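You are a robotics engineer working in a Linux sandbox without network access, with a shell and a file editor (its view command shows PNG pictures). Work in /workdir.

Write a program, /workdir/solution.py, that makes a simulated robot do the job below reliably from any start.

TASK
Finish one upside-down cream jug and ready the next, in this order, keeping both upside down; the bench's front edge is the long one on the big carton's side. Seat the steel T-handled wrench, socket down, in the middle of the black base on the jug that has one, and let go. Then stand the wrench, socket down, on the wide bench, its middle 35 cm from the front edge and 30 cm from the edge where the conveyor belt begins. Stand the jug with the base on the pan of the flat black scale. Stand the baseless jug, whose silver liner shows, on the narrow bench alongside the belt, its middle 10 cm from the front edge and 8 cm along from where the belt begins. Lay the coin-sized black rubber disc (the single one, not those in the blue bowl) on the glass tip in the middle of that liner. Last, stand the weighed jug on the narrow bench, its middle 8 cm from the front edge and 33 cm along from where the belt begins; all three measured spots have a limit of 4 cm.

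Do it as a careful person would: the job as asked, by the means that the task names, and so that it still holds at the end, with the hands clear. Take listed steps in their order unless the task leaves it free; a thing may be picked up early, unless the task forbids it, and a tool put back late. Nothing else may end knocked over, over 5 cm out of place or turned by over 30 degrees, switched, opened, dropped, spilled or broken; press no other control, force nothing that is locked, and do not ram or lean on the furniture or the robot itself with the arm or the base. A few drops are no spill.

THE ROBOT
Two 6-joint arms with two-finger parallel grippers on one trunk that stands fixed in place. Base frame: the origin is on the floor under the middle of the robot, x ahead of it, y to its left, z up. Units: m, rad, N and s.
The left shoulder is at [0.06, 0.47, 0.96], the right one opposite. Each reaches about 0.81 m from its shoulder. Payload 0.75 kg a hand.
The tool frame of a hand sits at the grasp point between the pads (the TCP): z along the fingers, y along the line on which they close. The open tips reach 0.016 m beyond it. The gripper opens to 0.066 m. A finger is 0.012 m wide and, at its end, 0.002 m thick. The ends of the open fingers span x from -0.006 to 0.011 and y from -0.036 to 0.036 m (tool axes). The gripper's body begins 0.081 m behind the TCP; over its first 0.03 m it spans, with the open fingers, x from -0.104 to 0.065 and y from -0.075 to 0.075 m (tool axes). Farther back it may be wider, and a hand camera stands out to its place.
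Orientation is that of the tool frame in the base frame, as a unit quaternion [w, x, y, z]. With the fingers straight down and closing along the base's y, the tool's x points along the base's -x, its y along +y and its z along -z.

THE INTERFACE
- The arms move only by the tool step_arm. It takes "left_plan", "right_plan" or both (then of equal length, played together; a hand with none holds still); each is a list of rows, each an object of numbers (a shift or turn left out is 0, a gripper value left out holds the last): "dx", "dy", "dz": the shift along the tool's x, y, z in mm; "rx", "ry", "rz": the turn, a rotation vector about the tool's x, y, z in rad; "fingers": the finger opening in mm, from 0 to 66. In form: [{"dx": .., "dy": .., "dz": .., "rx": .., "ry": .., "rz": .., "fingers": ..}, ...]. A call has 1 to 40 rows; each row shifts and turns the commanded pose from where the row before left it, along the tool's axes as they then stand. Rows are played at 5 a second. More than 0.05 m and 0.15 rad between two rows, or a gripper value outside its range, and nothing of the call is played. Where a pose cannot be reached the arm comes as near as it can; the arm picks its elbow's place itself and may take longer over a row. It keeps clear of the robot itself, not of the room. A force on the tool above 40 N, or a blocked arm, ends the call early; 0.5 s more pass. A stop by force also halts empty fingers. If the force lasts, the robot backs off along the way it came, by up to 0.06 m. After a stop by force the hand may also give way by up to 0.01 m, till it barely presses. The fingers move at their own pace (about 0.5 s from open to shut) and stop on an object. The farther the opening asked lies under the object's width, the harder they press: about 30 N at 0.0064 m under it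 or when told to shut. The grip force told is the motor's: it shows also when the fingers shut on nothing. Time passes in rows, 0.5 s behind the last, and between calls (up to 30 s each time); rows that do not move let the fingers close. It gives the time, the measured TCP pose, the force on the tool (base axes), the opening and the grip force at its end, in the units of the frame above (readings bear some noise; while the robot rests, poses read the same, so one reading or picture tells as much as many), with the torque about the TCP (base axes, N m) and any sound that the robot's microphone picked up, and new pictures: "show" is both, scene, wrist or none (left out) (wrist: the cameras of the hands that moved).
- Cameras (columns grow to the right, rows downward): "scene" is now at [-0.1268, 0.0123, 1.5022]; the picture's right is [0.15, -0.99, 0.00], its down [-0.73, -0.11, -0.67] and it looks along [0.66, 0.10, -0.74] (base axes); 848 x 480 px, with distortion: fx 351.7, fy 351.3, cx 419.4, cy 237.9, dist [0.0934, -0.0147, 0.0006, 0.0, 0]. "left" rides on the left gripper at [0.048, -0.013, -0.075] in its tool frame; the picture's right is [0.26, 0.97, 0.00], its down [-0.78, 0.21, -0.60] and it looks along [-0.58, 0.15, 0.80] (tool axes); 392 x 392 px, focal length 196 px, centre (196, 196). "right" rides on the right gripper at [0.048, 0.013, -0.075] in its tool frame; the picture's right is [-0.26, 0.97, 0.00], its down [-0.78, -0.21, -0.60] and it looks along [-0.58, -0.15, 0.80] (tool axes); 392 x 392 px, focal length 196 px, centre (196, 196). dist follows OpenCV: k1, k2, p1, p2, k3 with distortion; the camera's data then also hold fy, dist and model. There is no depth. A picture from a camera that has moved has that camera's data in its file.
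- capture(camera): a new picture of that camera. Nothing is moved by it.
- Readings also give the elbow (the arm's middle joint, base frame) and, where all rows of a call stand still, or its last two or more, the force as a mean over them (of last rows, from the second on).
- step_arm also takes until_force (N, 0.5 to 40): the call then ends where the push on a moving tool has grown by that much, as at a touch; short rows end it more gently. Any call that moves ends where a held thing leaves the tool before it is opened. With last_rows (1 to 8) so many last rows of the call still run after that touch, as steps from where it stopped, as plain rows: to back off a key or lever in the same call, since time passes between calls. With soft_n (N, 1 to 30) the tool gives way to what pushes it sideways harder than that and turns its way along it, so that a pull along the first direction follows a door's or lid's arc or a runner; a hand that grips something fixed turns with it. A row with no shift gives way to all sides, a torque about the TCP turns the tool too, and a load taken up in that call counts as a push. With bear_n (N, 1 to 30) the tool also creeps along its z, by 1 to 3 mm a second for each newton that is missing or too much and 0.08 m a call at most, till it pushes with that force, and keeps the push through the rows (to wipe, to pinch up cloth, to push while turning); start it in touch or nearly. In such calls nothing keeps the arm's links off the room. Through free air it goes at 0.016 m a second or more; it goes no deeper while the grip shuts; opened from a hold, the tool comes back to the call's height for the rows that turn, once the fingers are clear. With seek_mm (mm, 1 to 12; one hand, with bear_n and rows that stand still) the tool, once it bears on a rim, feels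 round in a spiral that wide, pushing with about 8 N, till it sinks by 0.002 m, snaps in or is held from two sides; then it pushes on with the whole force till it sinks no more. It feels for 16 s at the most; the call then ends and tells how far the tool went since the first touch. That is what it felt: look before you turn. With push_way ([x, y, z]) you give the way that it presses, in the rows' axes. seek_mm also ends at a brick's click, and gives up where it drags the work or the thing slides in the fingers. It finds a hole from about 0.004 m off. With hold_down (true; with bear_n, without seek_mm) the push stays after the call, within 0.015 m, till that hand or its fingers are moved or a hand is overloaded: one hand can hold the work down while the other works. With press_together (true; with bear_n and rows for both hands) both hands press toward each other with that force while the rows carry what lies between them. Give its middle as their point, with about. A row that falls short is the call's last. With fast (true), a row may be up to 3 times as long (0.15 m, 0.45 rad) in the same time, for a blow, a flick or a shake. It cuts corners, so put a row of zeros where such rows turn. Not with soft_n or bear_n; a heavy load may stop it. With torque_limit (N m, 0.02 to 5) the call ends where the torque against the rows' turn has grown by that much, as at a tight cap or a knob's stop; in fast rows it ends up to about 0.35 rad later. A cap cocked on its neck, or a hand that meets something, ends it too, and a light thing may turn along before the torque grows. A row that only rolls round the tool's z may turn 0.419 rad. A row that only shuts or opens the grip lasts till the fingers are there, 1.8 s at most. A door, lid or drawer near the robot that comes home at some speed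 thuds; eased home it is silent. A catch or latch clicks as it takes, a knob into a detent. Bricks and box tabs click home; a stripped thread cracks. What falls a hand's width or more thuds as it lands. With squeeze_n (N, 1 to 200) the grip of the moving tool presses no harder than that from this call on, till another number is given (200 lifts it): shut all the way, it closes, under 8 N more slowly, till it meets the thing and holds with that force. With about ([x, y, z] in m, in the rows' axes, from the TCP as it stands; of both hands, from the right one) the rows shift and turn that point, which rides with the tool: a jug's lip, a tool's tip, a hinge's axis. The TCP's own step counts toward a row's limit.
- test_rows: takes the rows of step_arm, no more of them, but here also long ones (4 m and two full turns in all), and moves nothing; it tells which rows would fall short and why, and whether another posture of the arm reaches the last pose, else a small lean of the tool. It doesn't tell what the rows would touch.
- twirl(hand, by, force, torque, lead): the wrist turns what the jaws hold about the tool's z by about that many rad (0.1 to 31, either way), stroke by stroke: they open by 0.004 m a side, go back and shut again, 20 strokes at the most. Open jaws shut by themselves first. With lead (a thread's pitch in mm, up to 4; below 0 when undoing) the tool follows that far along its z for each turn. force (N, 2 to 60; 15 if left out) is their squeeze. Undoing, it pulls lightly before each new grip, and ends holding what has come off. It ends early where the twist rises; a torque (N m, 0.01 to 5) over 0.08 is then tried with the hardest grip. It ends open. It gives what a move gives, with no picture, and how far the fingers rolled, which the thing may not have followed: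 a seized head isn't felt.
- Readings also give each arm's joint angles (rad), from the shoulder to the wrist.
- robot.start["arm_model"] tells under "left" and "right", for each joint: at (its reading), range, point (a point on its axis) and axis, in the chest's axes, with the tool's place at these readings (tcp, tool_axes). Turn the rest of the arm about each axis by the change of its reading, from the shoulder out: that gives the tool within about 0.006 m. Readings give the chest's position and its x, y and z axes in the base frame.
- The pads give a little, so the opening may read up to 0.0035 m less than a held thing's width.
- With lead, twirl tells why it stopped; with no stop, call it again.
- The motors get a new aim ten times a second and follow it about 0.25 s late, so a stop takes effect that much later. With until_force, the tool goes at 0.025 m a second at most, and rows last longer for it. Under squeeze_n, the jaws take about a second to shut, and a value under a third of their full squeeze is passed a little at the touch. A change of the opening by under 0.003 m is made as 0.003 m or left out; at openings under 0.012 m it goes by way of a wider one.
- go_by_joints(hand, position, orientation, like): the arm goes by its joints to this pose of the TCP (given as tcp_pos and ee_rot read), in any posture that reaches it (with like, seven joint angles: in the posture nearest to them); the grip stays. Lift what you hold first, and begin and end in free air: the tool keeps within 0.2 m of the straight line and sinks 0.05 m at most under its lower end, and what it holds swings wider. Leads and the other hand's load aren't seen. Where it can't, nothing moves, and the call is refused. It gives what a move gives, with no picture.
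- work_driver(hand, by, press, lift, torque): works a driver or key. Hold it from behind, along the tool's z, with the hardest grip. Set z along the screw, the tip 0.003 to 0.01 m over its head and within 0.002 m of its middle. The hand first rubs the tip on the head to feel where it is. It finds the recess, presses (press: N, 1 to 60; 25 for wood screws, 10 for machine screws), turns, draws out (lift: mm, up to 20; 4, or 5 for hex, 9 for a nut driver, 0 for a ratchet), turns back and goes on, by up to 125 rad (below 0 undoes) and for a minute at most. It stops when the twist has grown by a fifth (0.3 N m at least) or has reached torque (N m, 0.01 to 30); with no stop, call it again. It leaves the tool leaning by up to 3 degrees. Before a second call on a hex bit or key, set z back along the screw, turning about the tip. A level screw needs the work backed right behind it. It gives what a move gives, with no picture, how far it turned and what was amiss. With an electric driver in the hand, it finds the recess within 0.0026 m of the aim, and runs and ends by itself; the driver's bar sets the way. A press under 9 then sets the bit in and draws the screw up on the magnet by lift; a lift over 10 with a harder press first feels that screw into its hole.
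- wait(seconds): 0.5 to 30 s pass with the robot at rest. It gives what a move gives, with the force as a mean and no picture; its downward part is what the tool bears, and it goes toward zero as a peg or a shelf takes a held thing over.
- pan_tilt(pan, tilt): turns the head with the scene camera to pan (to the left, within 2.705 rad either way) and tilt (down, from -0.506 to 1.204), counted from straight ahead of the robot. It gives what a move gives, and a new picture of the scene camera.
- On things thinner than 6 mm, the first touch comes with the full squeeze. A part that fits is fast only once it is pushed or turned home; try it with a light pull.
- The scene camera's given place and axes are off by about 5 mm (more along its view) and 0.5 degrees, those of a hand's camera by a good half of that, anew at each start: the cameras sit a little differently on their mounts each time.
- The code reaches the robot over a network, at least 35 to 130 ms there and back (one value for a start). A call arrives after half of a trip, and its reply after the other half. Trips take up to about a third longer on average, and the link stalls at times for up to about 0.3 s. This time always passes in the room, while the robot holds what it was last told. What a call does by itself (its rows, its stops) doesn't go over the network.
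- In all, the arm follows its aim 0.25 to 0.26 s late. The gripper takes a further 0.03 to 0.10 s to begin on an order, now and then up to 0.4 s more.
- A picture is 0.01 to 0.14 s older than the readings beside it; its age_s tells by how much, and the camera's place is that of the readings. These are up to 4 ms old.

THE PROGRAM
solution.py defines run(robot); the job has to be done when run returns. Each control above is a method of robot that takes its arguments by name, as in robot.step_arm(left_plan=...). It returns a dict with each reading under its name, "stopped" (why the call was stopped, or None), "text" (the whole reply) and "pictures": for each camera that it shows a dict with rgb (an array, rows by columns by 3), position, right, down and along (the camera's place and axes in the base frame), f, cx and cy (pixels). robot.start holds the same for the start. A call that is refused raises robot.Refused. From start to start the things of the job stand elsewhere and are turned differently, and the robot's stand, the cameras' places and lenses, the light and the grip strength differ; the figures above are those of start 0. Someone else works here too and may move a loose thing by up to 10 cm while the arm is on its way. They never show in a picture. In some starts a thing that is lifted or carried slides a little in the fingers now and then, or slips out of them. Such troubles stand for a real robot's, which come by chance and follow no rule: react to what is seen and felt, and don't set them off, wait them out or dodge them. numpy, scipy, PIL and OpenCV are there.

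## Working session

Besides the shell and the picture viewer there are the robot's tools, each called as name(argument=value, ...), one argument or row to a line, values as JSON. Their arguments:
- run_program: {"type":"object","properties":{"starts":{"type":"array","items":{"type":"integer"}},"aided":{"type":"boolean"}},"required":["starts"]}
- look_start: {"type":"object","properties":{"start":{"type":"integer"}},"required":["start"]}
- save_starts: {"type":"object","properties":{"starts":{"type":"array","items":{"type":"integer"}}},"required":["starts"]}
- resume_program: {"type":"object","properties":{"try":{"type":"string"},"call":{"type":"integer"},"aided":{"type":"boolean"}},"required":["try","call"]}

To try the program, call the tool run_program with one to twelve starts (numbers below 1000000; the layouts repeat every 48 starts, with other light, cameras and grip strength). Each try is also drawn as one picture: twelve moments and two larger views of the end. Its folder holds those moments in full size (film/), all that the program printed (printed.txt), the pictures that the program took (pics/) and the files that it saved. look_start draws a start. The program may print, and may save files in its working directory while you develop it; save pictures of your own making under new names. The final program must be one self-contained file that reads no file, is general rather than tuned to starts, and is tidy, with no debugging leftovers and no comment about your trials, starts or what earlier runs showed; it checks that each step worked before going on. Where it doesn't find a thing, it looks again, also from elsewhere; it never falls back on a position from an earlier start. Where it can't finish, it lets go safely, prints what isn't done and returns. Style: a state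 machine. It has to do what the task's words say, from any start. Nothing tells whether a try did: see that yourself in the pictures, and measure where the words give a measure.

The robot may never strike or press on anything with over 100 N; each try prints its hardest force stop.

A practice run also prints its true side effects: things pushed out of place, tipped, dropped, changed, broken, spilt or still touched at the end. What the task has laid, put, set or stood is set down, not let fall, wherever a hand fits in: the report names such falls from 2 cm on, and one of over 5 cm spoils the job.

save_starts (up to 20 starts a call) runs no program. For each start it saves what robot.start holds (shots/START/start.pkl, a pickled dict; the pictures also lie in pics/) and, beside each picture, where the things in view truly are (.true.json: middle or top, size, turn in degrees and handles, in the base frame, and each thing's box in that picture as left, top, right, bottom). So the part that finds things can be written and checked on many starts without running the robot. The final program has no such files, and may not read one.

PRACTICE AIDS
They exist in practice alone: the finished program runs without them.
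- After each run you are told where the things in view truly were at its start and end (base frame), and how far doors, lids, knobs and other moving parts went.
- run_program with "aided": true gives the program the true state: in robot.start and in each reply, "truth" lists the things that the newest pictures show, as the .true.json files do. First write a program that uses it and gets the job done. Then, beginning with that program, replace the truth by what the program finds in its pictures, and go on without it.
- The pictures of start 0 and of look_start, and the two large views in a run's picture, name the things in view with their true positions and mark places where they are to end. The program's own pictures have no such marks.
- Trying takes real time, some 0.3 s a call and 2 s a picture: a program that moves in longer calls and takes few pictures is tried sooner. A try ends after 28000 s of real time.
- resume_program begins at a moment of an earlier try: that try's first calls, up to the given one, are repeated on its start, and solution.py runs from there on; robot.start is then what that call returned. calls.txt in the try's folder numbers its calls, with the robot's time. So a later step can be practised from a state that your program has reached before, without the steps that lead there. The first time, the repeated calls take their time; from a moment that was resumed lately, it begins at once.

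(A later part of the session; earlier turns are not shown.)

```bash
cd /workdir && ls && cat src/p3*.py
```

```text
build.sh
dev
pics
py
runs
shots
solution.py
src
src_bak_0340
src_bak_0430
src_bak_0600
src_bak_0730
src_bak_0840
src_bak_1100
start0
tab.py
view


# ---------------------------------------------------------------- the arms

SIDE = {"left": 1, "right": -1}
UPPER_ARM, UPPER_BEND, FOREARM, HAND = 0.30585, 0.196, 0.3, 0.1997
LIMITS = np.array([[-3.054, 3.054], [-1.815, 1.221], [0.035, 3.106], [-3.054, 3.054], [-1.832, 2.199], [-3.054, 3.054]])
WIDE_OPEN = 0.066
HIGH = 1.1                     # of the TCP, for travelling over the things


def rot_y(angle):
    c, s = np.cos(angle), np.sin(angle)
    return np.array([[c, 0, s], [0, 1, 0], [-s, 0, c]])


def rot_z(angle):
    c, s = np.cos(angle), np.sin(angle)
    return np.array([[c, -s, 0], [s, c, 0], [0, 0, 1]])


class Chain:
    """The kinematics of one arm."""

    def __init__(self, hand):
        self.shoulder = np.array([0.06, 0.47 * SIDE[hand], 0.96])
        self.mirror = np.where([1, 0, 0, 1, 0, 1], -SIDE[hand], 1.0)

    def links(self, q):
        """The elbow, the wrist and the tool's pose."""
        swivel, shoulder, elbow, roll, bend, spin = q * self.mirror
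        elbow_at = self.shoulder + UPPER_ARM * (rot_z(swivel) @ rot_y(shoulder + UPPER_BEND))[:, 2]
        forearm = rot_z(swivel) @ rot_y(shoulder + elbow)
        wrist_at = elbow_at + FOREARM * forearm[:, 2]
        R = forearm @ rot_z(roll) @ rot_y(bend) @ rot_z(spin)
        return elbow_at, wrist_at, Pose(wrist_at + HAND * R[:, 2], R)

    def forward(self, q):
        return self.links(q)[2]

    def stretch(self, q):
        return length(self.links(q)[1] - self.shoulder)

    def reach(self, q):
        return length((self.forward(q).p - self.shoulder)[:2])

    def levers(self, q, point=np.zeros(3)):
        """How a point of the tool moves with each joint."""
        moved = np.array([self.forward(q + 1e-4 * e).put(point) for e in np.eye(6)])
        return (moved - self.forward(q).put(point)) / 1e-4

    def inverse(self, pose, near=None):
        """Joint angles with the elbow up, or None beyond reach; near picks the wrist's posture."""
        wrist = pose.p - HAND * pose.R[:, 2] - self.shoulder
        d = length(wrist)
        if not 0.12 < d < UPPER_ARM + FOREARM - 0.002:
            return None
        swivel, slope = bearing(wrist), np.arctan2(length(wrist[:2]), wrist[2])
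        shoulder = slope - np.arccos((UPPER_ARM ** 2 + d * d - FOREARM ** 2) / (2 * UPPER_ARM * d)) - UPPER_BEND
        pitch = slope + np.arccos((FOREARM ** 2 + d * d - UPPER_ARM ** 2) / (2 * FOREARM * d))
        M = (rot_z(swivel) @ rot_y(pitch)).T @ pose.R
        roll, bend, spin = bearing(M[:, 2]), np.arccos(np.clip(M[2, 2], -1, 1)), np.arctan2(M[2, 1], -M[2, 0])
        arm = [swivel, shoulder, pitch - shoulder]
        ways = np.array([[*arm, roll, bend, spin], [*arm, wrap(roll + np.pi), -bend, wrap(spin + np.pi)]]) * self.mirror
        if near is None:
            return min(ways, key=lambda q: abs(q[3]))
        ways[:, 3::2] = near[3::2] + wrap(ways[:, 3::2] - near[3::2])
        return min(ways, key=lambda q: np.abs(q - near).sum())


def margin(q):
    return -1.0 if q is None else min((q - LIMITS[:, 0]).min(), (LIMITS[:, 1] - q).min())


def eased(duration):
    t = np.linspace(0, 1, int(duration * 7.5) + 3)[1:]
    return t * t * (3 - 2 * t)


class Link:
    """The robot and its latest readings."""

    def __init__(self, robot):
        self.robot = robot
        self.now = dict(robot.start)

    def call(self, name, **arguments):
        try:
            reply = getattr(self.robot, name)(**arguments)
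        except self.robot.Refused as refusal:
            raise Refusal(f"{name} was refused: {refusal}") from refusal
        self.now.update(reply)
        return reply


class Arm(Chain):
    """Moves one arm so that the tool, not only its command, follows a path.

    Each joint trails its command by a dead band of friction. The band's middle is learnt from the
    readings, and the command leads the joint by half the band. The tool's true axes differ from the
    read ones by a skew, which is learnt from how upright things look to the hand's camera."""

    BODY = np.vstack([grid([-0.028, 0.028], np.linspace(-0.075, 0.075, 7), [-0.081, -0.112]),
                      grid([-0.104, -0.065], [-0.022, 0.022], [-0.095, -0.125]),
                      grid([0.062], [-0.026, 0.026], [-0.065, -0.095]),
                      grid([-0.03, 0.03], [-0.025, 0.025], [-0.15, -0.2])])

    def __init__(self, link, hand):
        super().__init__(hand)
        self.link, self.hand = link, hand
        self.aim = self.forward(self.joints())
        self.sag = np.zeros(6)
        self.skew = np.eye(3)
        self.mount = None
        self.offset = np.zeros(3)  # where this hand finds things, less where the head finds them
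        self.load = None           # what it holds

    def read(self, name):
        return self.link.now[f"{self.hand}_{name}"]

    def joints(self):
        """The joint angles, made finer by the reading of the TCP."""
        q = np.delete(np.array(self.read("joint angles"), float), 2)
        return q + np.linalg.lstsq(self.levers(q).T, self.read("tcp_pos") - self.forward(q).p, rcond=0.1)[0]

    def read_pose(self):
        return self.forward(self.joints())

    def width(self):
        return self.read("gripper_width")

    def holds(self):
        return bool(self.load) and self.width() > 0.4 * self.load.width

    def is_laden(self):
        return bool(self.load) and not isinstance(self.load.shape, Disc)

    def is_overdrawn(self, q):
        """Whether the load is so far out that the shoulder can hardly lift it."""
        return self.is_laden() and self.reach(q) > 0.64

    def is_taxed(self, q):
        """Whether the friction of shoulder and elbow passes for a hard push if one lifts while the other sinks."""
        return self.stretch(q) > (0.51 if self.is_laden() else 0.575)

    def tool(self, q=None):
        pose = self.read_pose() if q is None else self.forward(q)
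        return Pose(pose.p, pose.R @ self.skew)

    def solve(self, tool, near=None):
        return self.inverse(Pose(tool.p, tool.R @ self.skew.T), near)

    def strain(self, tool):
        """How awkward a pose is: near a joint's limit, at full stretch or with a straight wrist."""
        q = self.solve(tool)
        if margin(q) < 0.06:
            return np.inf
        stretch = self.stretch(q)
        return (4 * max(0.3 - margin(q), 0) + 30 * max(stretch - 0.52, 0) + 200 * max(stretch - 0.58, 0)
                + 4 * max(0.35 - abs(q[4]), 0) * (0.5 + abs(q[3])) + 40 * max(0.2 - abs(q[4]), 0)
                + 0.3 * q[3] ** 2 + 0.05 * q[5] ** 2)

    def level(self, thing):
        """Corrects the skew by a thing that is known to be upright, and gives that thing's corrected pose."""
        tool = self.tool()
        skew = turn_of(self.read_pose().R.T @ turn(-thing.tilt()) @ tool.R)
        self.skew = turn(skew * min(1.0, 0.14 / max(length(skew), 1e-6)))
        return self.tool() @ tool.inverse() @ thing

    def body(self, q):
        """Points on the hand and the forearm."""
        elbow, wrist, _ = self.links(q)
        forearm = np.linspace(elbow, wrist, 7) - 0.035 * UP
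        return np.vstack([self.tool(q).put(self.BODY), forearm])

    def friction(self, q):
        """Middle and half width of each joint's dead band."""
        _, wrist, tool = self.links(q)
        reach = length(((tool.p + wrist) / 2 - self.shoulder)[:2])
        middle = self.sag + np.array([0, 0.005 + 0.03 * reach, 0.003, 0, 0.001, 0])
        if self.is_laden():
            middle += self.reach(q) * np.array([0, 0.03, 0.006, 0, 0, 0])
        return middle, np.array([0.003, 0.002 + 0.039 * reach, 0.008, 0.0025, 0.0045, 0.003])

    def lag(self):
        q = self.joints()
        commanded = self.inverse(self.aim, q)
        return self.friction(q)[0] if commanded is None else np.clip(q - commanded, -0.08, 0.08)

    def call(self, name, **arguments):
        reply = self.link.call(name, **arguments)
        if reply["stopped"]:
            self.aim = self.read_pose()
            kind = Overload if "force" in reply["stopped"] else Trouble
            raise kind(f"the {self.hand} arm was stopped: {reply['stopped']}")
        return reply

    def send(self, poses, fingers=None, rest=0, **options):
        rows = []
        for pose in poses:
            step = self.aim.inverse() @ pose
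            spin = turn_of(step.R)
            parts = int(max(length(step.p) / 0.045, length(spin) / 0.14)) + 1
            for k in range(parts):
                shift = turn(spin * k / parts).T @ step.p * 1000 / parts
                rows.append(dict(zip(("dx", "dy", "dz", "rx", "ry", "rz"), np.r_[shift, spin / parts].tolist())))
            self.aim = pose
        rows += [{"dx": 0.0} for _ in range(rest)]
        if fingers is not None:
            rows[0]["fingers"] = float(fingers * 1000)
        for first in range(0, len(rows), 40):
            reply = self.call("step_arm", **{self.hand + "_plan": rows[first:first + 40]}, **options)
            if "out of reach" in reply["text"]:
                self.aim = self.read_pose()
                self.reset()
                raise Trouble(f"the {self.hand} arm fell short")
        return reply

    def by_joints(self, q):
        q = q - self.friction(q)[0]
        pose = self.forward(q)
        self.call("go_by_joints", hand=self.hand, position=pose.p.tolist(), like=np.insert(q, 2, 0.0).tolist(),
                  orientation=np.roll(Rotation.from_matrix(pose.R).as_quat(), 1).tolist())
        self.aim = pose

    def reset(self):
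        """Makes the commanded pose known exactly, from which the rows are counted."""
        with suppress(Refusal):
            self.by_joints(self.joints())

    def relax(self):
        """Puts the command in the middle of the dead bands, so that the arm stays put when the fingers move."""
        q = self.joints()
        self.send([self.forward(q - self.friction(q)[0])])

    def follow(self, path, **options):
        """Plays a path, and resumes it after a stop that the joints' friction may have caused.

        Each joint then makes up for what it has given way as it goes on, not before."""
        for _ in range(3):
            try:
                return self.play(self.stairs(path), **options)
            except Overload:
                q = self.joints()
                if not self.is_taxed(q) or (self.load and not self.holds()):
                    raise
                rest = np.array(path[np.argmin(length(np.array(path) - q)):])
                gone = np.cumsum(np.abs(np.diff(rest, axis=0, prepend=rest[:1])), 0)
                path = list(rest + (q - rest[0]) * (1 - gone / np.maximum(gone[-1], 1e-3)))
        return self.play(self.stairs(path), **options)

    def stairs(self, path):
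        """The path with a taxed shoulder and elbow taking turns where they would work against each other."""
        points, rows = np.array([self.joints(), *path]), []
        steps = np.diff(points, axis=0)[:, 1:3] * [0.6, 0.35]
        rise = 0.02 if self.load and isinstance(self.load.shape, Jug) else 0.04
        for opposed, part in groupby(range(len(path)), lambda k: steps[k].prod() < 0 and self.is_taxed(path[k])):
            part = list(part)
            if not opposed:
                rows += [path[k] for k in part]
                continue
            climbed = np.r_[0, np.cumsum(np.abs(steps[part]).min(1))]
            marks = np.linspace(0, climbed[-1], int(climbed[-1] / rise) + 2)
            corners = np.column_stack([np.interp(marks, climbed, joint) for joint in points[part[0]:part[-1] + 2].T])
            for a, b in zip(corners, corners[1:]):
                top = (a + b) / 2
                lifted = top[1:3] - np.minimum(a, b)[1:3]
                top += [0, *-lifted, 0, lifted.sum() * np.cos(top[3]), 0]
                rows += self.swung(a, top, 0.08) + self.swung(top, b, 0.08)
        return rows

    def play(self, path, **options):
        """Plays a list of joint angles, one a row. A taxed shoulder or elbow that rests leans the other's way."""
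        before, lag = self.joints(), self.lag()
        q, way, poses = before, np.zeros(6), []
        for goal in path:
            moving = np.abs(goal - q) > 0.0015
            way, q = np.where(moving, np.sign(goal - q), way), np.where(moving, goal, q)
            if moving[1] != moving[2] and self.is_taxed(goal):
                way[1:3] = way[1:3] @ moving[1:3] * np.where(moving[1:3], 1, [0.9, 1.2])
            middle, half = self.friction(goal)
            lag = np.where(way == 0, lag, middle - way * half)
            poses.append(self.forward(goal - lag))
        reply = self.send(poses, **options)
        lag, (middle, half) = self.lag(), self.friction(path[-1])
        slid = (self.joints() - before) * way > 0.004
        self.sag += 0.5 * (np.where(slid, lag + way * half, np.clip(middle, lag - half, lag + half)) - middle)
        return reply

    def swing(self, path, **options):
        """Follows a path in free air. Rows cannot take the wrist through its straight posture; the joints can."""
        for bent, part in groupby(range(len(path)), lambda k: abs(path[k][4]) > 0.17):
            part = list(part)
            if not bent:
                with suppress(Refusal):
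                    self.by_joints(path[min(part[-1] + 1, len(path) - 1)])
                    continue
            self.follow([path[k] for k in part], **options)

    def straight(self, q, tools, speed):
        """Joint angles from q along straight lines through the tool poses, or None."""
        poses = [self.tool(q), *tools]
        legs = [(a, b.p - a.p, turn_of(a.R.T @ b.R)) for a, b in zip(poses, poses[1:])]
        ends = np.cumsum([max(length(shift), length(spin) / 5, 1e-4) / speed for _, shift, spin in legs])
        path = []
        for s in np.interp(eased(ends[-1]) * ends[-1], np.r_[0, ends], np.arange(len(legs) + 1)):
            k = min(int(s), len(legs) - 1)
            start, shift, spin = legs[k]
            before, q = q, self.solve(Pose(start.p + shift * (s - k), start.R @ turn(spin * (s - k))), q)
            if margin(q) < 0.01 or np.abs(q - before).max() > 0.5:
                return None
            path.append(q)
        return path

    def swung(self, q, goal, speed):
        """Joint angles from q to the goal's, each joint going evenly."""
        duration = np.max(np.abs(goal - q) * [0.5, 0.5, 0.4, 0.2, 0.25, 0.2]) / speed
        return [q + (goal - q) * s for s in eased(duration)]

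    def move(self, *tools, speed=0.12, **options):
        path = self.straight(self.joints(), tools, speed)
        if path is None:
            raise Trouble(f"the {self.hand} arm cannot reach {np.round(tools[-1].p, 2)}")
        return self.follow(path, **options)

    def rise(self, height):
        """Lifts the tool; where the shoulder is too weak for that, by the elbow."""
        q = self.joints()
        shift = self.links(q - [0, 0, height / FOREARM, 0, 0, 0])[1] - self.links(q)[1]
        lifted = self.solve(self.tool().shifted(shift), q)
        if self.is_overdrawn(q) and margin(lifted) > 0.01:
            self.follow(self.swung(q, lifted, 0.05))
        else:
            self.move(self.tool().shifted(height * UP), speed=0.05)
        if self.is_taxed(self.joints()):
            self.relax()

    def inch(self, shift, lip=-1.0):
        """Shifts the load finely: sideways by swivel and wrist and, while it is true sideways, down by the shoulder.

        The joints move in jerks, so each step goes by the readings. The last part of the way, as long as lip,
        is not steered. It ends where the load is held up."""
        foot, q, way = self.load.pose.p, self.joints(), np.zeros(6)
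        goal, command = self.tool().put(foot) + shift, q - self.lag()
        for _ in range(30):
            before, q = q, self.joints()
            miss, levers = goal - self.tool(q).put(foot), self.levers(q, self.skew @ foot)
            need, (middle, half) = np.zeros(6), self.friction(q)
            if -miss[2] > lip:
                need[[0, 4]] = np.linalg.solve(levers[[0, 4], :2].T, miss[:2])
            aside, lead = np.abs(need) * length(levers), command - q + middle
            pushed = np.sign(need) * (aside > 0.0006)
            if shift[2] < 0 and miss[2] < -0.001 and lead[1] < half[1] + 0.014 and aside.max() < 0.001:
                pushed[1], need[1] = 1, miss[2] / levers[1, 2]
            if not pushed.any() and not way.any():
                return
            lead = np.maximum(pushed * lead, 0.4 * half) + np.clip(0.6 * np.abs(need), 0.0015, 0.004)
            held = command - np.where(way == 0, q - before, 0.004 * way)
            command, way = np.where(pushed == 0, held, q - middle + pushed * lead), pushed
            self.send([self.forward(command)])

    def settle(self, tool, within):
        for _ in range(4):
            miss = self.tool().inverse() @ tool
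            if length(miss.p) < within and length(turn_of(miss.R)) < 10 * within:
                break
            self.move(tool, speed=0.04)

    def touch_down(self, press, most):
        """Sinks in small steps till the tool stays behind its command by press more than it did in the air."""
        start, least = self.aim.p[2], np.inf
        self.move(self.tool().shifted(-0.003 * UP), speed=0.02)
        while start - self.aim.p[2] < most + press + 0.03:
            behind = self.read_pose().p[2] - self.aim.p[2]
            least = min(least, behind)
            if behind - least > press or self.read("wrist_force")[2] > 18:
                return True
            self.send([self.aim.shifted(-0.003 * UP)])
        return False

    def grip(self, opening, force=200):
        self.send([], fingers=opening, rest=6, squeeze_n=force)
        return self.width()

    def picture(self):
        return self.send([], rest=1, show="wrist")["pictures"].get(self.hand) or \
            self.link.call("capture", camera=self.hand)["pictures"][self.hand]

    def look(self):
        picture, tool = self.picture(), self.tool()
        return View(picture, tool @ self.mount).without((Fingers(self.width()), tool))
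```

```bash
cd /workdir && cat src/p4*.py src/p5*.py
```

```text
# ---------------------------------------------------------------- ways of holding the things

class Hold(NamedTuple):
    tool: Pose       # in the thing's frame
    opening: float   # of the fingers on the way in and out
    widths: tuple    # least and most that they may read when shut on it
    cost: float
    force: float = 200.0
    play: float = np.pi    # how far the thing may swing in it and still be handled well


class Load(NamedTuple):
    name: str
    shape: Shape
    hold: Hold
    pose: Pose       # in the tool's frame
    origin: Pose     # where it was taken
    width: float     # of the fingers on it
    sag: np.ndarray  # of the arm without it
    is_askew: bool = False


def backed(tool, distance):
    return tool.shifted(-distance * tool.R[:, 2])


def pinch(point, yaw, lean, x=0.004):
    """Fingers down with their tips at the point: the tips' middle, or the place x on them."""
    tool = fingers_down(point, yaw, lean)
    return tool.shifted(-tool.R @ [x, 0.0, 0.016])


def wrench_holds():
    """On the rod: from above at its middle, or from the side next to the socket."""
    for yaw in (0.0, np.pi):
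        for lean in (0.25, 0.35, 0.5):
            tool = fingers_down(Wrench.ROD_HEIGHT * UP, yaw, lean)
            yield Hold(tool.shifted(-tool.R @ [0.002, 0.0, -0.005]), 0.03, (0.004, 0.012), 2 * abs(lean - 0.35))
        for side, slant, lean in grid([1, -1], np.linspace(-0.45, 0.45, 7), [1.1, 1.2, 1.3]):
            rod, z = heading(yaw), fingers_down(np.zeros(3), yaw + side * np.pi / 2 + slant, lean).R[:, 2]
            y = unit(np.cross(rod, z))
            tool = Pose(0.055 * rod + Wrench.ROD_HEIGHT * UP + 0.003 * z, np.column_stack([np.cross(y, z), y, z]))
            yield Hold(tool, 0.04, (0.004, 0.012), 2 + 2 * abs(slant) + 10 * abs(1.25 - lean), play=0.2)


def rim_holds(radius, depth, azimuths, opening, widths):
    """Across a ring or a wall, the fingers leaning along it."""
    for azimuth, side, lean in grid(azimuths, [1, -1], [0.0, 0.15, 0.3, 0.45, 0.6]):
        tool = pinch(radius * heading(azimuth) + depth * UP, azimuth + side * np.pi / 2, lean)
        yield Hold(tool, opening, widths, 10 * (lean - 0.1) ** 2)


def disc_holds():
    """Lightly across its rim, for the rubber gives, with the tips' lower corners beside its middle."""
    for yaw, lean in grid(ALL_ROUND, [0.1, 0.2, 0.3, 0.45, 0.6]):
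        yield Hold(pinch(np.zeros(3), yaw, lean, 0.008), 0.042, (0.019, 0.031), 12 * (lean - 0.22) ** 2, 5.0, 0.24)


HOLDS = {
    "wrench": list(wrench_holds()),
    "based": list(rim_holds(0.048, BasedJug.SEAT + 0.003, [np.pi / 4 + k * np.pi / 2 + d for k in range(4)
                                                             for d in (-0.3, 0.0, 0.3)], 0.044, (0.017, 0.027))),
    "baseless": list(rim_holds(0.074, Jug.top - 0.03, np.arange(1, 16) * np.pi / 8, 0.036, (0.0012, 0.008))),
    "disc": list(disc_holds()),
}


# ---------------------------------------------------------------- looking and handling

SHAPES = {"based": BasedJug(), "baseless": BaselessJug(), "stack": Stack(), "wrench": Wrench(), "disc": Disc(),
          "scale": Scale()}
JUG_OF = {"wrench": "based", "disc": "baseless"}
BENCH_HEIGHT = 0.72
GAZES = [(0.0, 0.8), (0.25, 0.7), (-0.25, 0.9)]
LOOKOUTS = [("right", 0.22, -0.3), ("right", 0.2, -0.12), ("right", 0.2, -0.48),
            ("left", 0.25, 0.1), ("left", 0.3, 0.32)]
# For the left hand: x, y, z, yaw and lean of poses that put the fingers before various backgrounds.
BACKDROPS = [(0.38, 0.3, 1.16, -0.5, 0.2), (0.38, 0.5, 1.2, 0.0, 1.05), (0.28, 0.52, 1.15, 0.0, 0.1),
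             (0.4, 0.35, 1.16, 0.5, 0.2), (0.38, 0.5, 1.2, -0.4, 0.9), (0.42, 0.25, 1.16, -1.0, 0.4)]
HEAD_SPREAD = [0.02, 0.02, 0.015, 0.005, 0.005, 0.1]
HAND_SPREAD = [0.02, 0.02, 0.015, 0.04, 0.04, 0.06]
CLOSE_SPREAD = [0.006, 0.006, 0.004, 0.012, 0.012, 0.01]


class Cell:
    """The robot at the bench: where the things are, and how they are found, taken and set down.

    Poses are kept as the head's camera finds them; each arm adds its own offset."""

    def __init__(self, robot):
        self.link = Link(robot)
        self.arms = {hand: Arm(self.link, hand) for hand in SIDE}
        self.bench = None
        self.things = {}           # the poses of those that no hand holds
        self.riding = {}           # the poses, in its frame, of those that were seen to lie on a jug
        self.false_leads = []      # names and poses of things that a hand did not find there
        self.tried_holds = []

    def holder(self, name):
        return next((arm for arm in self.arms.values() if arm.load and arm.load.name == name), None)

    def on_jug(self, name):
        return name in self.things and self.things[name].p[2] > BENCH_HEIGHT + 0.1

    def pan(self):
        return self.things["scale"] @ upright(Scale.middle + Scale.top * UP)

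    # ---- the head's camera

    def head_views(self):
        """Pictures from one gaze after another, each brought in line with the bench."""
        for pan, tilt in GAZES:
            view = View(self.link.call("pan_tilt", pan=pan, tilt=tilt)["pictures"]["scene"])
            near = self.bench or upright((0.33, 0.0, BENCH_HEIGHT))
            extent = (0.03, 0.03, 0.0) if self.bench else (0.2, 0.32, 0.0)
            seen = find(view, Bench(), near, extent, [0.02, 0.02, 0.0005, 0.002, 0.002, 0.05])
            if seen:
                self.bench = self.bench or upright(seen.pose.p, seen.pose.yaw())
                view.pose = self.bench @ upright(seen.pose.p, seen.pose.yaw()).inverse() @ view.pose
                yield view

    def unblocked(self, view, name, pose, offset=0.0):
        """The view less the things that may hide the named one at the pose, and less its lookalikes."""
        def distance(key, at):
            return length(at.put(SHAPES[key].top * UP) - view.pose.p)

        others = [(key, at.shifted(offset)) for key, at in self.things.items() if key != name]
        hiding = [(SHAPES[key], at) for key, at in others if at.p[2] + SHAPES[key].top > pose.p[2] + 0.05
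                  and (name == "disc" or distance(key, at) < distance(name, pose))]
        leads = [at.shifted(offset) for key, at in self.false_leads if key == name]
        lookalikes = [(SHAPES[name], at) for at in leads if sum(length(at.p - other.p) < 0.02 for other in leads) > 1]
        return view.without(*hiding, *lookalikes)

    def spot_in(self, view, name, near, extent, swing):
        """The pose of a thing in the head's picture, slid along the line of sight to the height of near."""
        shape, view = SHAPES[name], self.unblocked(view, name, near)
        seen = find(view, shape, near, (*extent, 0), HEAD_SPREAD, swing, 5 if extent[0] > 0.1 else 2)
        if not seen or seen.share < 0.55:
            return None
        middle, eye = seen.pose.put(shape.top / 2 * UP), view.pose.p
        middle = eye + (middle - eye) * (near.p[2] + shape.top / 2 - eye[2]) / (middle[2] - eye[2])
        if any(SHAPES[key].gap(at.local(middle)) < -0.025 for key, at in self.things.items() if key != name):
            return None
        return upright(middle - shape.top / 2 * UP, seen.pose.yaw())

    def spot(self, view, name):
        """Looks where the thing was left, and then all over the bench."""
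        places = [(self.things[name], (0.03, 0.03), 0.2)] if name in self.things and not self.on_jug(name) else []
        if name == "wrench" and "based" in self.things:
            places.append((self.things["based"].shifted(BasedJug.SEAT * UP), (0.02, 0.02), np.pi))
        if name == "based" and "scale" in self.things:
            places.append((self.pan(), (0.04, 0.04), np.pi))
        places.append((self.bench @ upright((0.24, 0.0, 0.0)), (0.24, 0.48 if name == "disc" else 0.56), np.pi))
        for place in places:
            pose = self.spot_in(view, name, *place)
            if pose:
                self.things[name] = pose
                return True
        return False

    def survey(self, *needed):
        """Finds the tall things and the needed ones anew; what the head misses, the hands look for."""
        self.park()
        missing = [name for name in SHAPES if (name in needed or SHAPES[name].top > 0.05)
                   and not self.holder(name) and name not in self.riding]
        for view in self.head_views():
            missing = [name for name in missing if not self.spot(view, name)]
            if not set(missing) & set(needed):
                break
        if not self.bench:
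            raise Trouble("the bench is not in sight")
        for name in set(missing) & set(needed):
            self.hunt(name)
        for name, pose in self.riding.items():
            self.things[name] = self.things[JUG_OF[name]] @ pose

    # ---- the hands' cameras

    def calibrate(self, arm):
        """Measures the camera's mount against the fingers, which show best in a blend of several pictures."""
        pictures, sightings, side = [arm.picture()], [], SIDE[arm.hand]
        stated = arm.read_pose().inverse() @ camera_of(pictures[0])
        for x, y, z, yaw, lean in BACKDROPS:
            self.travel(arm, fingers_down((x, y * side, z), yaw * side, lean))
            newest = arm.picture()
            sightings += [find_fingers([newest, *others], stated, arm.width())
                          for count in range(3) for others in combinations(pictures, count)]
            pictures.append(newest)
            best = max(sightings, key=Sighting.merit)
            if best.share > 0.9:
                break
        if best.share < 0.7:
            raise Trouble(f"the {arm.hand} camera does not show the fingers")
        arm.mount = best.pose.inverse() @ stated

    def vantage(self, arm, tool, point, distance):
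        """A pose like the tool's from which the point shows above the fingers."""
        toward, options = unit(np.cross(tool.R[:, 2], (point - arm.shoulder) * [1, 1, 0])), []
        for lean, share in grid([0.0, 0.15, 0.3, 0.45], [1.0, 0.85, 0.7]):
            R = turn(lean * toward) @ tool.R
            pose = Pose(point - R @ (arm.mount.p + share * distance * np.array([-0.17, 0.0, 1.0])), R)
            cost = arm.strain(pose) + 4 * lean + 8 * (1 - share)
            if cost < 12 and self.room(arm, arm.solve(pose)) > 0.015:
                options.append((-cost, pose))
        return leading(options, 1)[0] if options else backed(tool, 0.09)

    def hunt(self, name):
        """Looks for a thing from above, from one place after another."""
        for hand, *place in LOOKOUTS:
            arm = self.arms[hand]
            near = (self.bench @ upright((*place, 0.0))).shifted(arm.offset)
            self.park(but=arm)
            self.travel(arm, self.vantage(arm, fingers_down(near.p, -0.3 * SIDE[hand], 0.15), near.p, 0.46))
            view = self.unblocked(arm.look(), name, near, arm.offset)
            seen = find(view, SHAPES[name], near, (0.15, 0.15, 0), HAND_SPREAD, np.pi, 5)
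            if seen and seen.share > 0.55:
                pose = seen.pose if name == "disc" else arm.level(seen.pose)
                self.things[name] = upright((*(pose.p - arm.offset)[:2], BENCH_HEIGHT), pose.yaw())
                return
        self.false_leads.clear()
        if JUG_OF.get(name) in self.things:    # the next look goes to its jug
            self.things[name] = self.things[JUG_OF[name]].shifted(SHAPES[JUG_OF[name]].SEAT * UP)
        raise Trouble(f"the {name} is not to be found")

    def measure(self, arm, name, extent, view=None):
        """The pose of a thing as this hand finds it, up to extent from where it is thought to be.

        What lies on a jug is measured together with that jug."""
        view = self.unblocked(view or arm.look(), name, self.things[name].shifted(arm.offset), arm.offset)
        if arm.load:
            view = view.without((arm.load.shape, arm.tool() @ arm.load.pose))
        if name not in self.riding:
            return self.locate(arm, name, SHAPES[name], extent, view)
        shape, swing = (WrenchedJug(self.riding[name]), 0.12) if name == "wrench" else (BaselessJug(), 0.0)
        pose = self.locate(arm, JUG_OF[name], shape, extent, view, swing) @ self.riding[name]
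        self.things[name] = pose.shifted(-arm.offset)
        return pose

    def locate(self, arm, name, shape, extent, view, swing=0.12):
        """Finds an upright thing in a hand's picture and corrects that arm's offset.

        It also corrects the skew where all of the thing shows large: the disc from near, the others from afar,
        and a jug from just above it."""
        near, far, is_disc = self.things[name].shifted(arm.offset), extent > 0.02, name == "disc"
        spread, swaying = np.array(HAND_SPREAD if far else CLOSE_SPREAD), far and not is_disc
        if not isinstance(shape, Jug):
            spread[3:] = np.maximum(spread[3:], [0.07, 0.07, 0.05] if is_disc else [0.04, 0.04, 0.05])
        elif arm.is_laden():
            spread[3:5] = np.maximum(spread[3:5], 0.02)
        extents = (extent, extent, 0.018 if swaying else min(extent, 0.01))
        seen = find(view, shape, near, extents, spread, swing * far, 3 if far else 2, 0.07 * swaying)
        if not seen:
            self.false_leads += [(name, self.things[name])] * (far and is_disc)
            raise Trouble(f"the {name} is not where it was")
        if far != is_disc or arm.is_laden():
            pose = arm.level(seen.pose)
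        else:
            pose = seen.pose.turned(-seen.pose.tilt(), seen.pose.put(shape.top * UP))
        arm.offset = pose.p - self.things[name].p
        self.things[name] = upright(self.things[name].p, pose.yaw())
        return pose

    def check_load(self, arm, view=None):
        """Makes sure that the hand still holds its load, and measures how that sits in the fingers.

        A load that has swung too far to be levelled keeps its former turn: it rights itself when it is set down."""
        load, tool = arm.load, arm.tool()
        if not arm.holds():
            raise Trouble(f"the {load.name} has slipped from the fingers")
        seen = find_held(view or arm.look(), load.shape, tool, tool @ load.pose)
        if seen.share > load.shape.held_share and seen.count >= 15:
            pose = tool.inverse() @ seen.pose
            is_askew = length((load.hold.tool @ pose).tilt()) > load.hold.play
            arm.load = load._replace(pose=Pose(pose.p, load.pose.R) if is_askew else pose, is_askew=is_askew)

    # ---- getting about

    def clearance(self, points, but=None):
        rooms = [SHAPES[name].room(pose.local(points)).min() for name, pose in self.things.items() if name != but]
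        return min([*rooms, points[:, 2].min() - BENCH_HEIGHT + 0.01])

    def room(self, arm, q):
        """The least distance of the arm, its fingers and its load from the things and the bench."""
        tool = arm.tool(q)
        points = [arm.body(q), tool.put(grid([0.004], [-0.04, 0.0, 0.04], [0.016, -0.03]))]
        if arm.load:
            points.append((tool @ arm.load.pose).put(arm.load.shape.skin()))
        return self.clearance(np.vstack(points) - arm.offset)

    def raised(self, arm, q, height, least):
        """Joint angles with the tool lifted to a height, and drawn in by least or as far as the reach needs."""
        tool = arm.tool(q)
        inward = unit((arm.shoulder - tool.p) * [1, 1, 0])
        for d in np.arange(least, 0.26, 0.02) if height > tool.p[2] else ():
            high = arm.solve(tool.shifted((height - tool.p[2]) * UP + d * inward), q)
            if margin(high) > 0.06 and arm.stretch(high) < (max(0.54, arm.stretch(q) - 0.005) if arm.load else 0.57):
                return high
        return q

    def routes(self, arm, start, end):
        """Lists of joint angles that lead from start to end, the lowest first, each with the room that it may lack."""
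        for share in (0.85, 0.7, 0.55) if arm.is_overdrawn(start) else ():
            swivelled = np.r_[end[0], start[1:]]
            drawn_in = swivelled + share * (end - swivelled)
            drawn_in[1] = max(drawn_in[1], start[1])
            yield [start, swivelled, drawn_in, end], 0.018
        low = max(arm.tool(q).p[2] for q in (start, end)) + 0.03
        heights = [(0, 0), (0, low), (low, low), (0, HIGH), (HIGH, 0), (HIGH, HIGH), (HIGH + 0.08, HIGH + 0.08)]
        for (out, home), inward in product(heights, (0.0, 0.06, 0.12)):
            yield [start, self.raised(arm, start, out, inward), self.raised(arm, end, home, inward), end], 0.0
        for inward in (0.0, 0.03, 0.06):    # by steps, so as to keep to a straight line in a gap between the jugs
            out, home = ([self.raised(arm, q, HIGH - below, inward * (1 - 3 * below)) for below in (0.24, 0.12, 0.0)]
                         for q in (start, end))
            yield [start, *out, *home[::-1], end], 0.0

    def travel(self, arm, goal, then=None):
        """Goes to a pose in free air, over the things if they are in the way, in a posture that suits the next."""
        start, end, routes = arm.joints(), arm.solve(goal, arm.solve(then or goal)), []
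        if margin(end) < 0.01:
            raise Trouble(f"the {arm.hand} arm cannot reach {np.round(goal.p, 2)}")
        for stops, allowed in self.routes(arm, start, end):
            path = [start] + [q for a, b in zip(stops, stops[1:]) if a is not b
                              for q in arm.swung(a, b, 0.16 if arm.load else 0.25)]
            rooms, places = np.array([self.room(arm, q) for q in path]), np.array([arm.tool(q).p for q in path])
            from_ends = [rooms[k] - 0.004 + 0.15 * length(places - places[k]) for k in (0, -1)]
            routes.append(((np.minimum(np.minimum(*from_ends), 0.035) - rooms).max(), len(routes), path[1:]))
            if routes[-1][0] <= allowed:
                break
        lack, _, path = min(routes)
        if lack > 0.02:
            raise Trouble(f"the {arm.hand} arm has no free way")
        arm.swing(path, fingers=WIDE_OPEN if not arm.load and rooms[0] > 0.01 else None)

    def park(self, but=None):
        for arm in self.arms.values():
            rest = fingers_down((0.28, 0.52 * SIDE[arm.hand], 1.15), 0.0, 0.1)
            if arm.load:
                rest = Pose(rest.p, turn(wrap(-bearing(-arm.tool().R[:, 0])) * UP) @ arm.tool().R)
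            if arm is not but and length(arm.tool().p - rest.p) > 0.04:
                self.travel(arm, rest)

    # ---- taking and setting down

    def choose(self, name, goals, holds=None):
        """The arm, hold and goal that suit best, or None. The goals come as (pose, cost)."""
        pose, options = self.things[name], []
        for arm in self.arms.values():
            tried = [hold.tool for *who, hold in self.tried_holds if who == [arm, name]]
            for hold in holds or HOLDS[name]:
                tool = pose.shifted(arm.offset) @ hold.tool
                _, sloping, leaning = tool.R[2] - hold.tool.R[2]
                cost = hold.cost + arm.strain(tool) + 15 * abs(sloping) + 8 * max(leaning, 0)
                if cost < 14:
                    cost += 0.3 * arm.strain(backed(tool, 0.07)) + 0.3 * arm.strain(tool.shifted(0.04 * UP))
                if cost < 14:
                    cost += 0.5 * min(sum(length(turn_of(other.R.T @ hold.tool.R)) < 0.3 for other in tried), 3)
                    options.append((cost + self.crowding(arm, tool, name), arm, hold))
        best, choice = 28.0, None
        for cost, arm, hold in sorted(options, key=lambda option: option[0]):
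            for goal, extra in goals:
                if cost + extra < best:
                    tool = goal.shifted(arm.offset) @ hold.tool
                    total = cost + extra + self.placing_cost(arm, tool, name, best - cost - extra)
                    if total < best:
                        best, choice = total, (arm, hold, goal)
        return choice

    def placing_cost(self, arm, tool, name, enough=np.inf):
        cost = arm.strain(tool) + 0.3 * arm.strain(tool.shifted(0.04 * UP))
        return cost + 0.3 * arm.strain(backed(tool, 0.06)) + self.crowding(arm, tool, name) if cost < enough else cost

    def crowding(self, arm, tool, name):
        room = self.clearance(arm.body(arm.solve(tool)) - arm.offset, name)
        return np.inf if room < 0.006 else 100 * max(0.035 - room, 0)

    def approach(self, arm, name, hold):
        """Brings the open fingers round a thing; gives its pose."""
        shape, pose = SHAPES[name], self.things[name].shifted(arm.offset)
        self.tried_holds.append((arm, name, hold))
        self.park(but=arm)
        distance = 0.27 if isinstance(shape, Jug) else 0.22
        self.travel(arm, self.vantage(arm, pose @ hold.tool, pose.put(shape.top * UP), distance))
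        pose = self.measure(arm, name, 0.04)
        self.travel(arm, backed(pose @ hold.tool, 0.06), then=pose @ hold.tool)
        pose = self.measure(arm, name, 0.012)
        arm.move(backed(pose @ hold.tool, 0.04), fingers=hold.opening)
        if name == "disc":
            return self.straddle_disc(arm, hold)
        arm.settle(backed(pose @ hold.tool, 0.04), 0.003)
        arm.move(backed(pose @ hold.tool, 0.008), speed=0.05)
        arm.settle(pose @ hold.tool, 0.002)
        arm.relax()
        return pose

    def take(self, arm, name, hold):
        pose = self.approach(arm, name, hold)
        held = arm.tool().inverse() @ pose
        width = arm.grip(0.0, hold.force)
        if not hold.widths[0] <= width <= hold.widths[1]:
            raise Trouble(f"the fingers did not shut on the {name} as they should")
        held = held.shifted((hold.tool.inverse().p - held.p) * LEFT + (name == "disc") * 0.0012 * held.R[:, 2])
        arm.load = Load(name, SHAPES[name].gripped(width, held.R[1]), hold, held, pose, width, arm.sag.copy())
        self.things.pop(name)
        self.riding.pop(name, None)

    def straddle_disc(self, arm, hold):
        """Stands the open fingers' tips beside the disc, on what it lies on; gives the disc's pose."""
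        pose = self.measure(arm, "disc", 0.008)
        for press in (0.008, 0.009, 0.01, 0.011):
            arm.move((pose @ hold.tool).shifted(0.012 * UP), speed=0.04)
            arm.move((pose @ hold.tool).shifted(0.005 * UP), speed=0.03)
            arm.send([arm.aim.shifted(-press * UP)])
            arm.relax()
            pose = self.measure(arm, "disc", 0.006)
            back, aside, deep = (pose @ hold.tool).local(arm.tool().p)
            if -0.003 < back < 0.002 and abs(aside) < 0.0025 and deep > -0.0008:
                break
        return pose

    def holding(self, arm, pose):
        """The tool's pose that puts the load at the given one."""
        return pose @ arm.load.pose.inverse()

    def lift(self, arm, height):
        origin = arm.load.origin
        arm.rise(height)
        self.check_load(arm)
        lack = origin.p[2] + height - (arm.tool() @ arm.load.pose).p[2]
        if isinstance(arm.load.shape, Jug):
            arm.move(self.holding(arm, upright(origin.p + height * UP, origin.yaw())), speed=0.05)
        elif lack > 0.006:
            arm.rise(lack)

    def lift_clear(self, arm):
        """Lifts the load off what it may touch."""
        skin = (arm.tool() @ arm.load.pose).put(arm.load.shape.skin())
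        if self.clearance(skin - arm.offset) < 0.014:
            with suppress(Trouble):
                arm.rise(0.028)

    def carry(self, arm, goal):
        """Takes the load to its goal and sets it down: a jug low over the bench, the others over what is in the way."""
        goal = goal.shifted(arm.offset)
        if isinstance(arm.load.shape, Jug):
            self.glide(arm, goal, max(goal.p[2], arm.load.origin.p[2]) + 0.02)
        else:
            self.travel(arm, self.holding(arm, goal.shifted(0.04 * UP)), then=self.holding(arm, goal))
        for height in (0.02, 0.012):
            self.check_load(arm)
            arm.move(self.holding(arm, goal.shifted(height * UP)), speed=0.04)
        self.set_down(arm, 0.04)

    def glide(self, arm, goal, height):
        """Carries the load upright and in a straight line, at the given level of its foot."""
        start = arm.tool() @ arm.load.pose
        yaw, by = start.yaw(), wrap(goal.yaw() - start.yaw())
        way = [upright((*(start.p + (goal.p - start.p) * s)[:2], height), yaw + by * s) for s in np.arange(1, 6) / 5]
        arm.move(*[self.holding(arm, pose) for pose in way], speed=0.08)

    def set_down(self, arm, most):
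        if not arm.touch_down(0.008 if isinstance(arm.load.shape, Jug) else 0.005, most):
            raise Trouble(f"nothing is under the {arm.load.name}")
        self.release(arm)

    def unload(self, arm):
        """Notes the load as standing on what is under it: its jug, the scale or the bench."""
        name, pose = arm.load.name, (arm.tool() @ arm.load.pose).shifted(-arm.offset)
        foot = np.r_[pose.p[:2], BENCH_HEIGHT]
        if name in JUG_OF and length((foot - self.things[JUG_OF[name]].p)[:2]) < Jug.RIM:
            foot[2] += SHAPES[JUG_OF[name]].SEAT
        elif "scale" in self.things and SHAPES["scale"].room(self.things["scale"].local(foot)) < 0:
            foot[2] += Scale.top
        self.things[name] = upright(foot, pose.yaw())
        arm.load, arm.sag = None, arm.load.sag

    def release(self, arm):
        opening = arm.load.hold.opening
        self.unload(arm)
        self.withdraw(arm, opening)

    def withdraw(self, arm, opening):
        """Opens the fingers and draws them back the way they came."""
        tool = arm.tool()
        arm.relax()
        arm.grip(opening)
        arm.move(backed(tool, 0.02), speed=0.04)
        with suppress(Trouble):
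            arm.move(backed(tool, 0.06))
```

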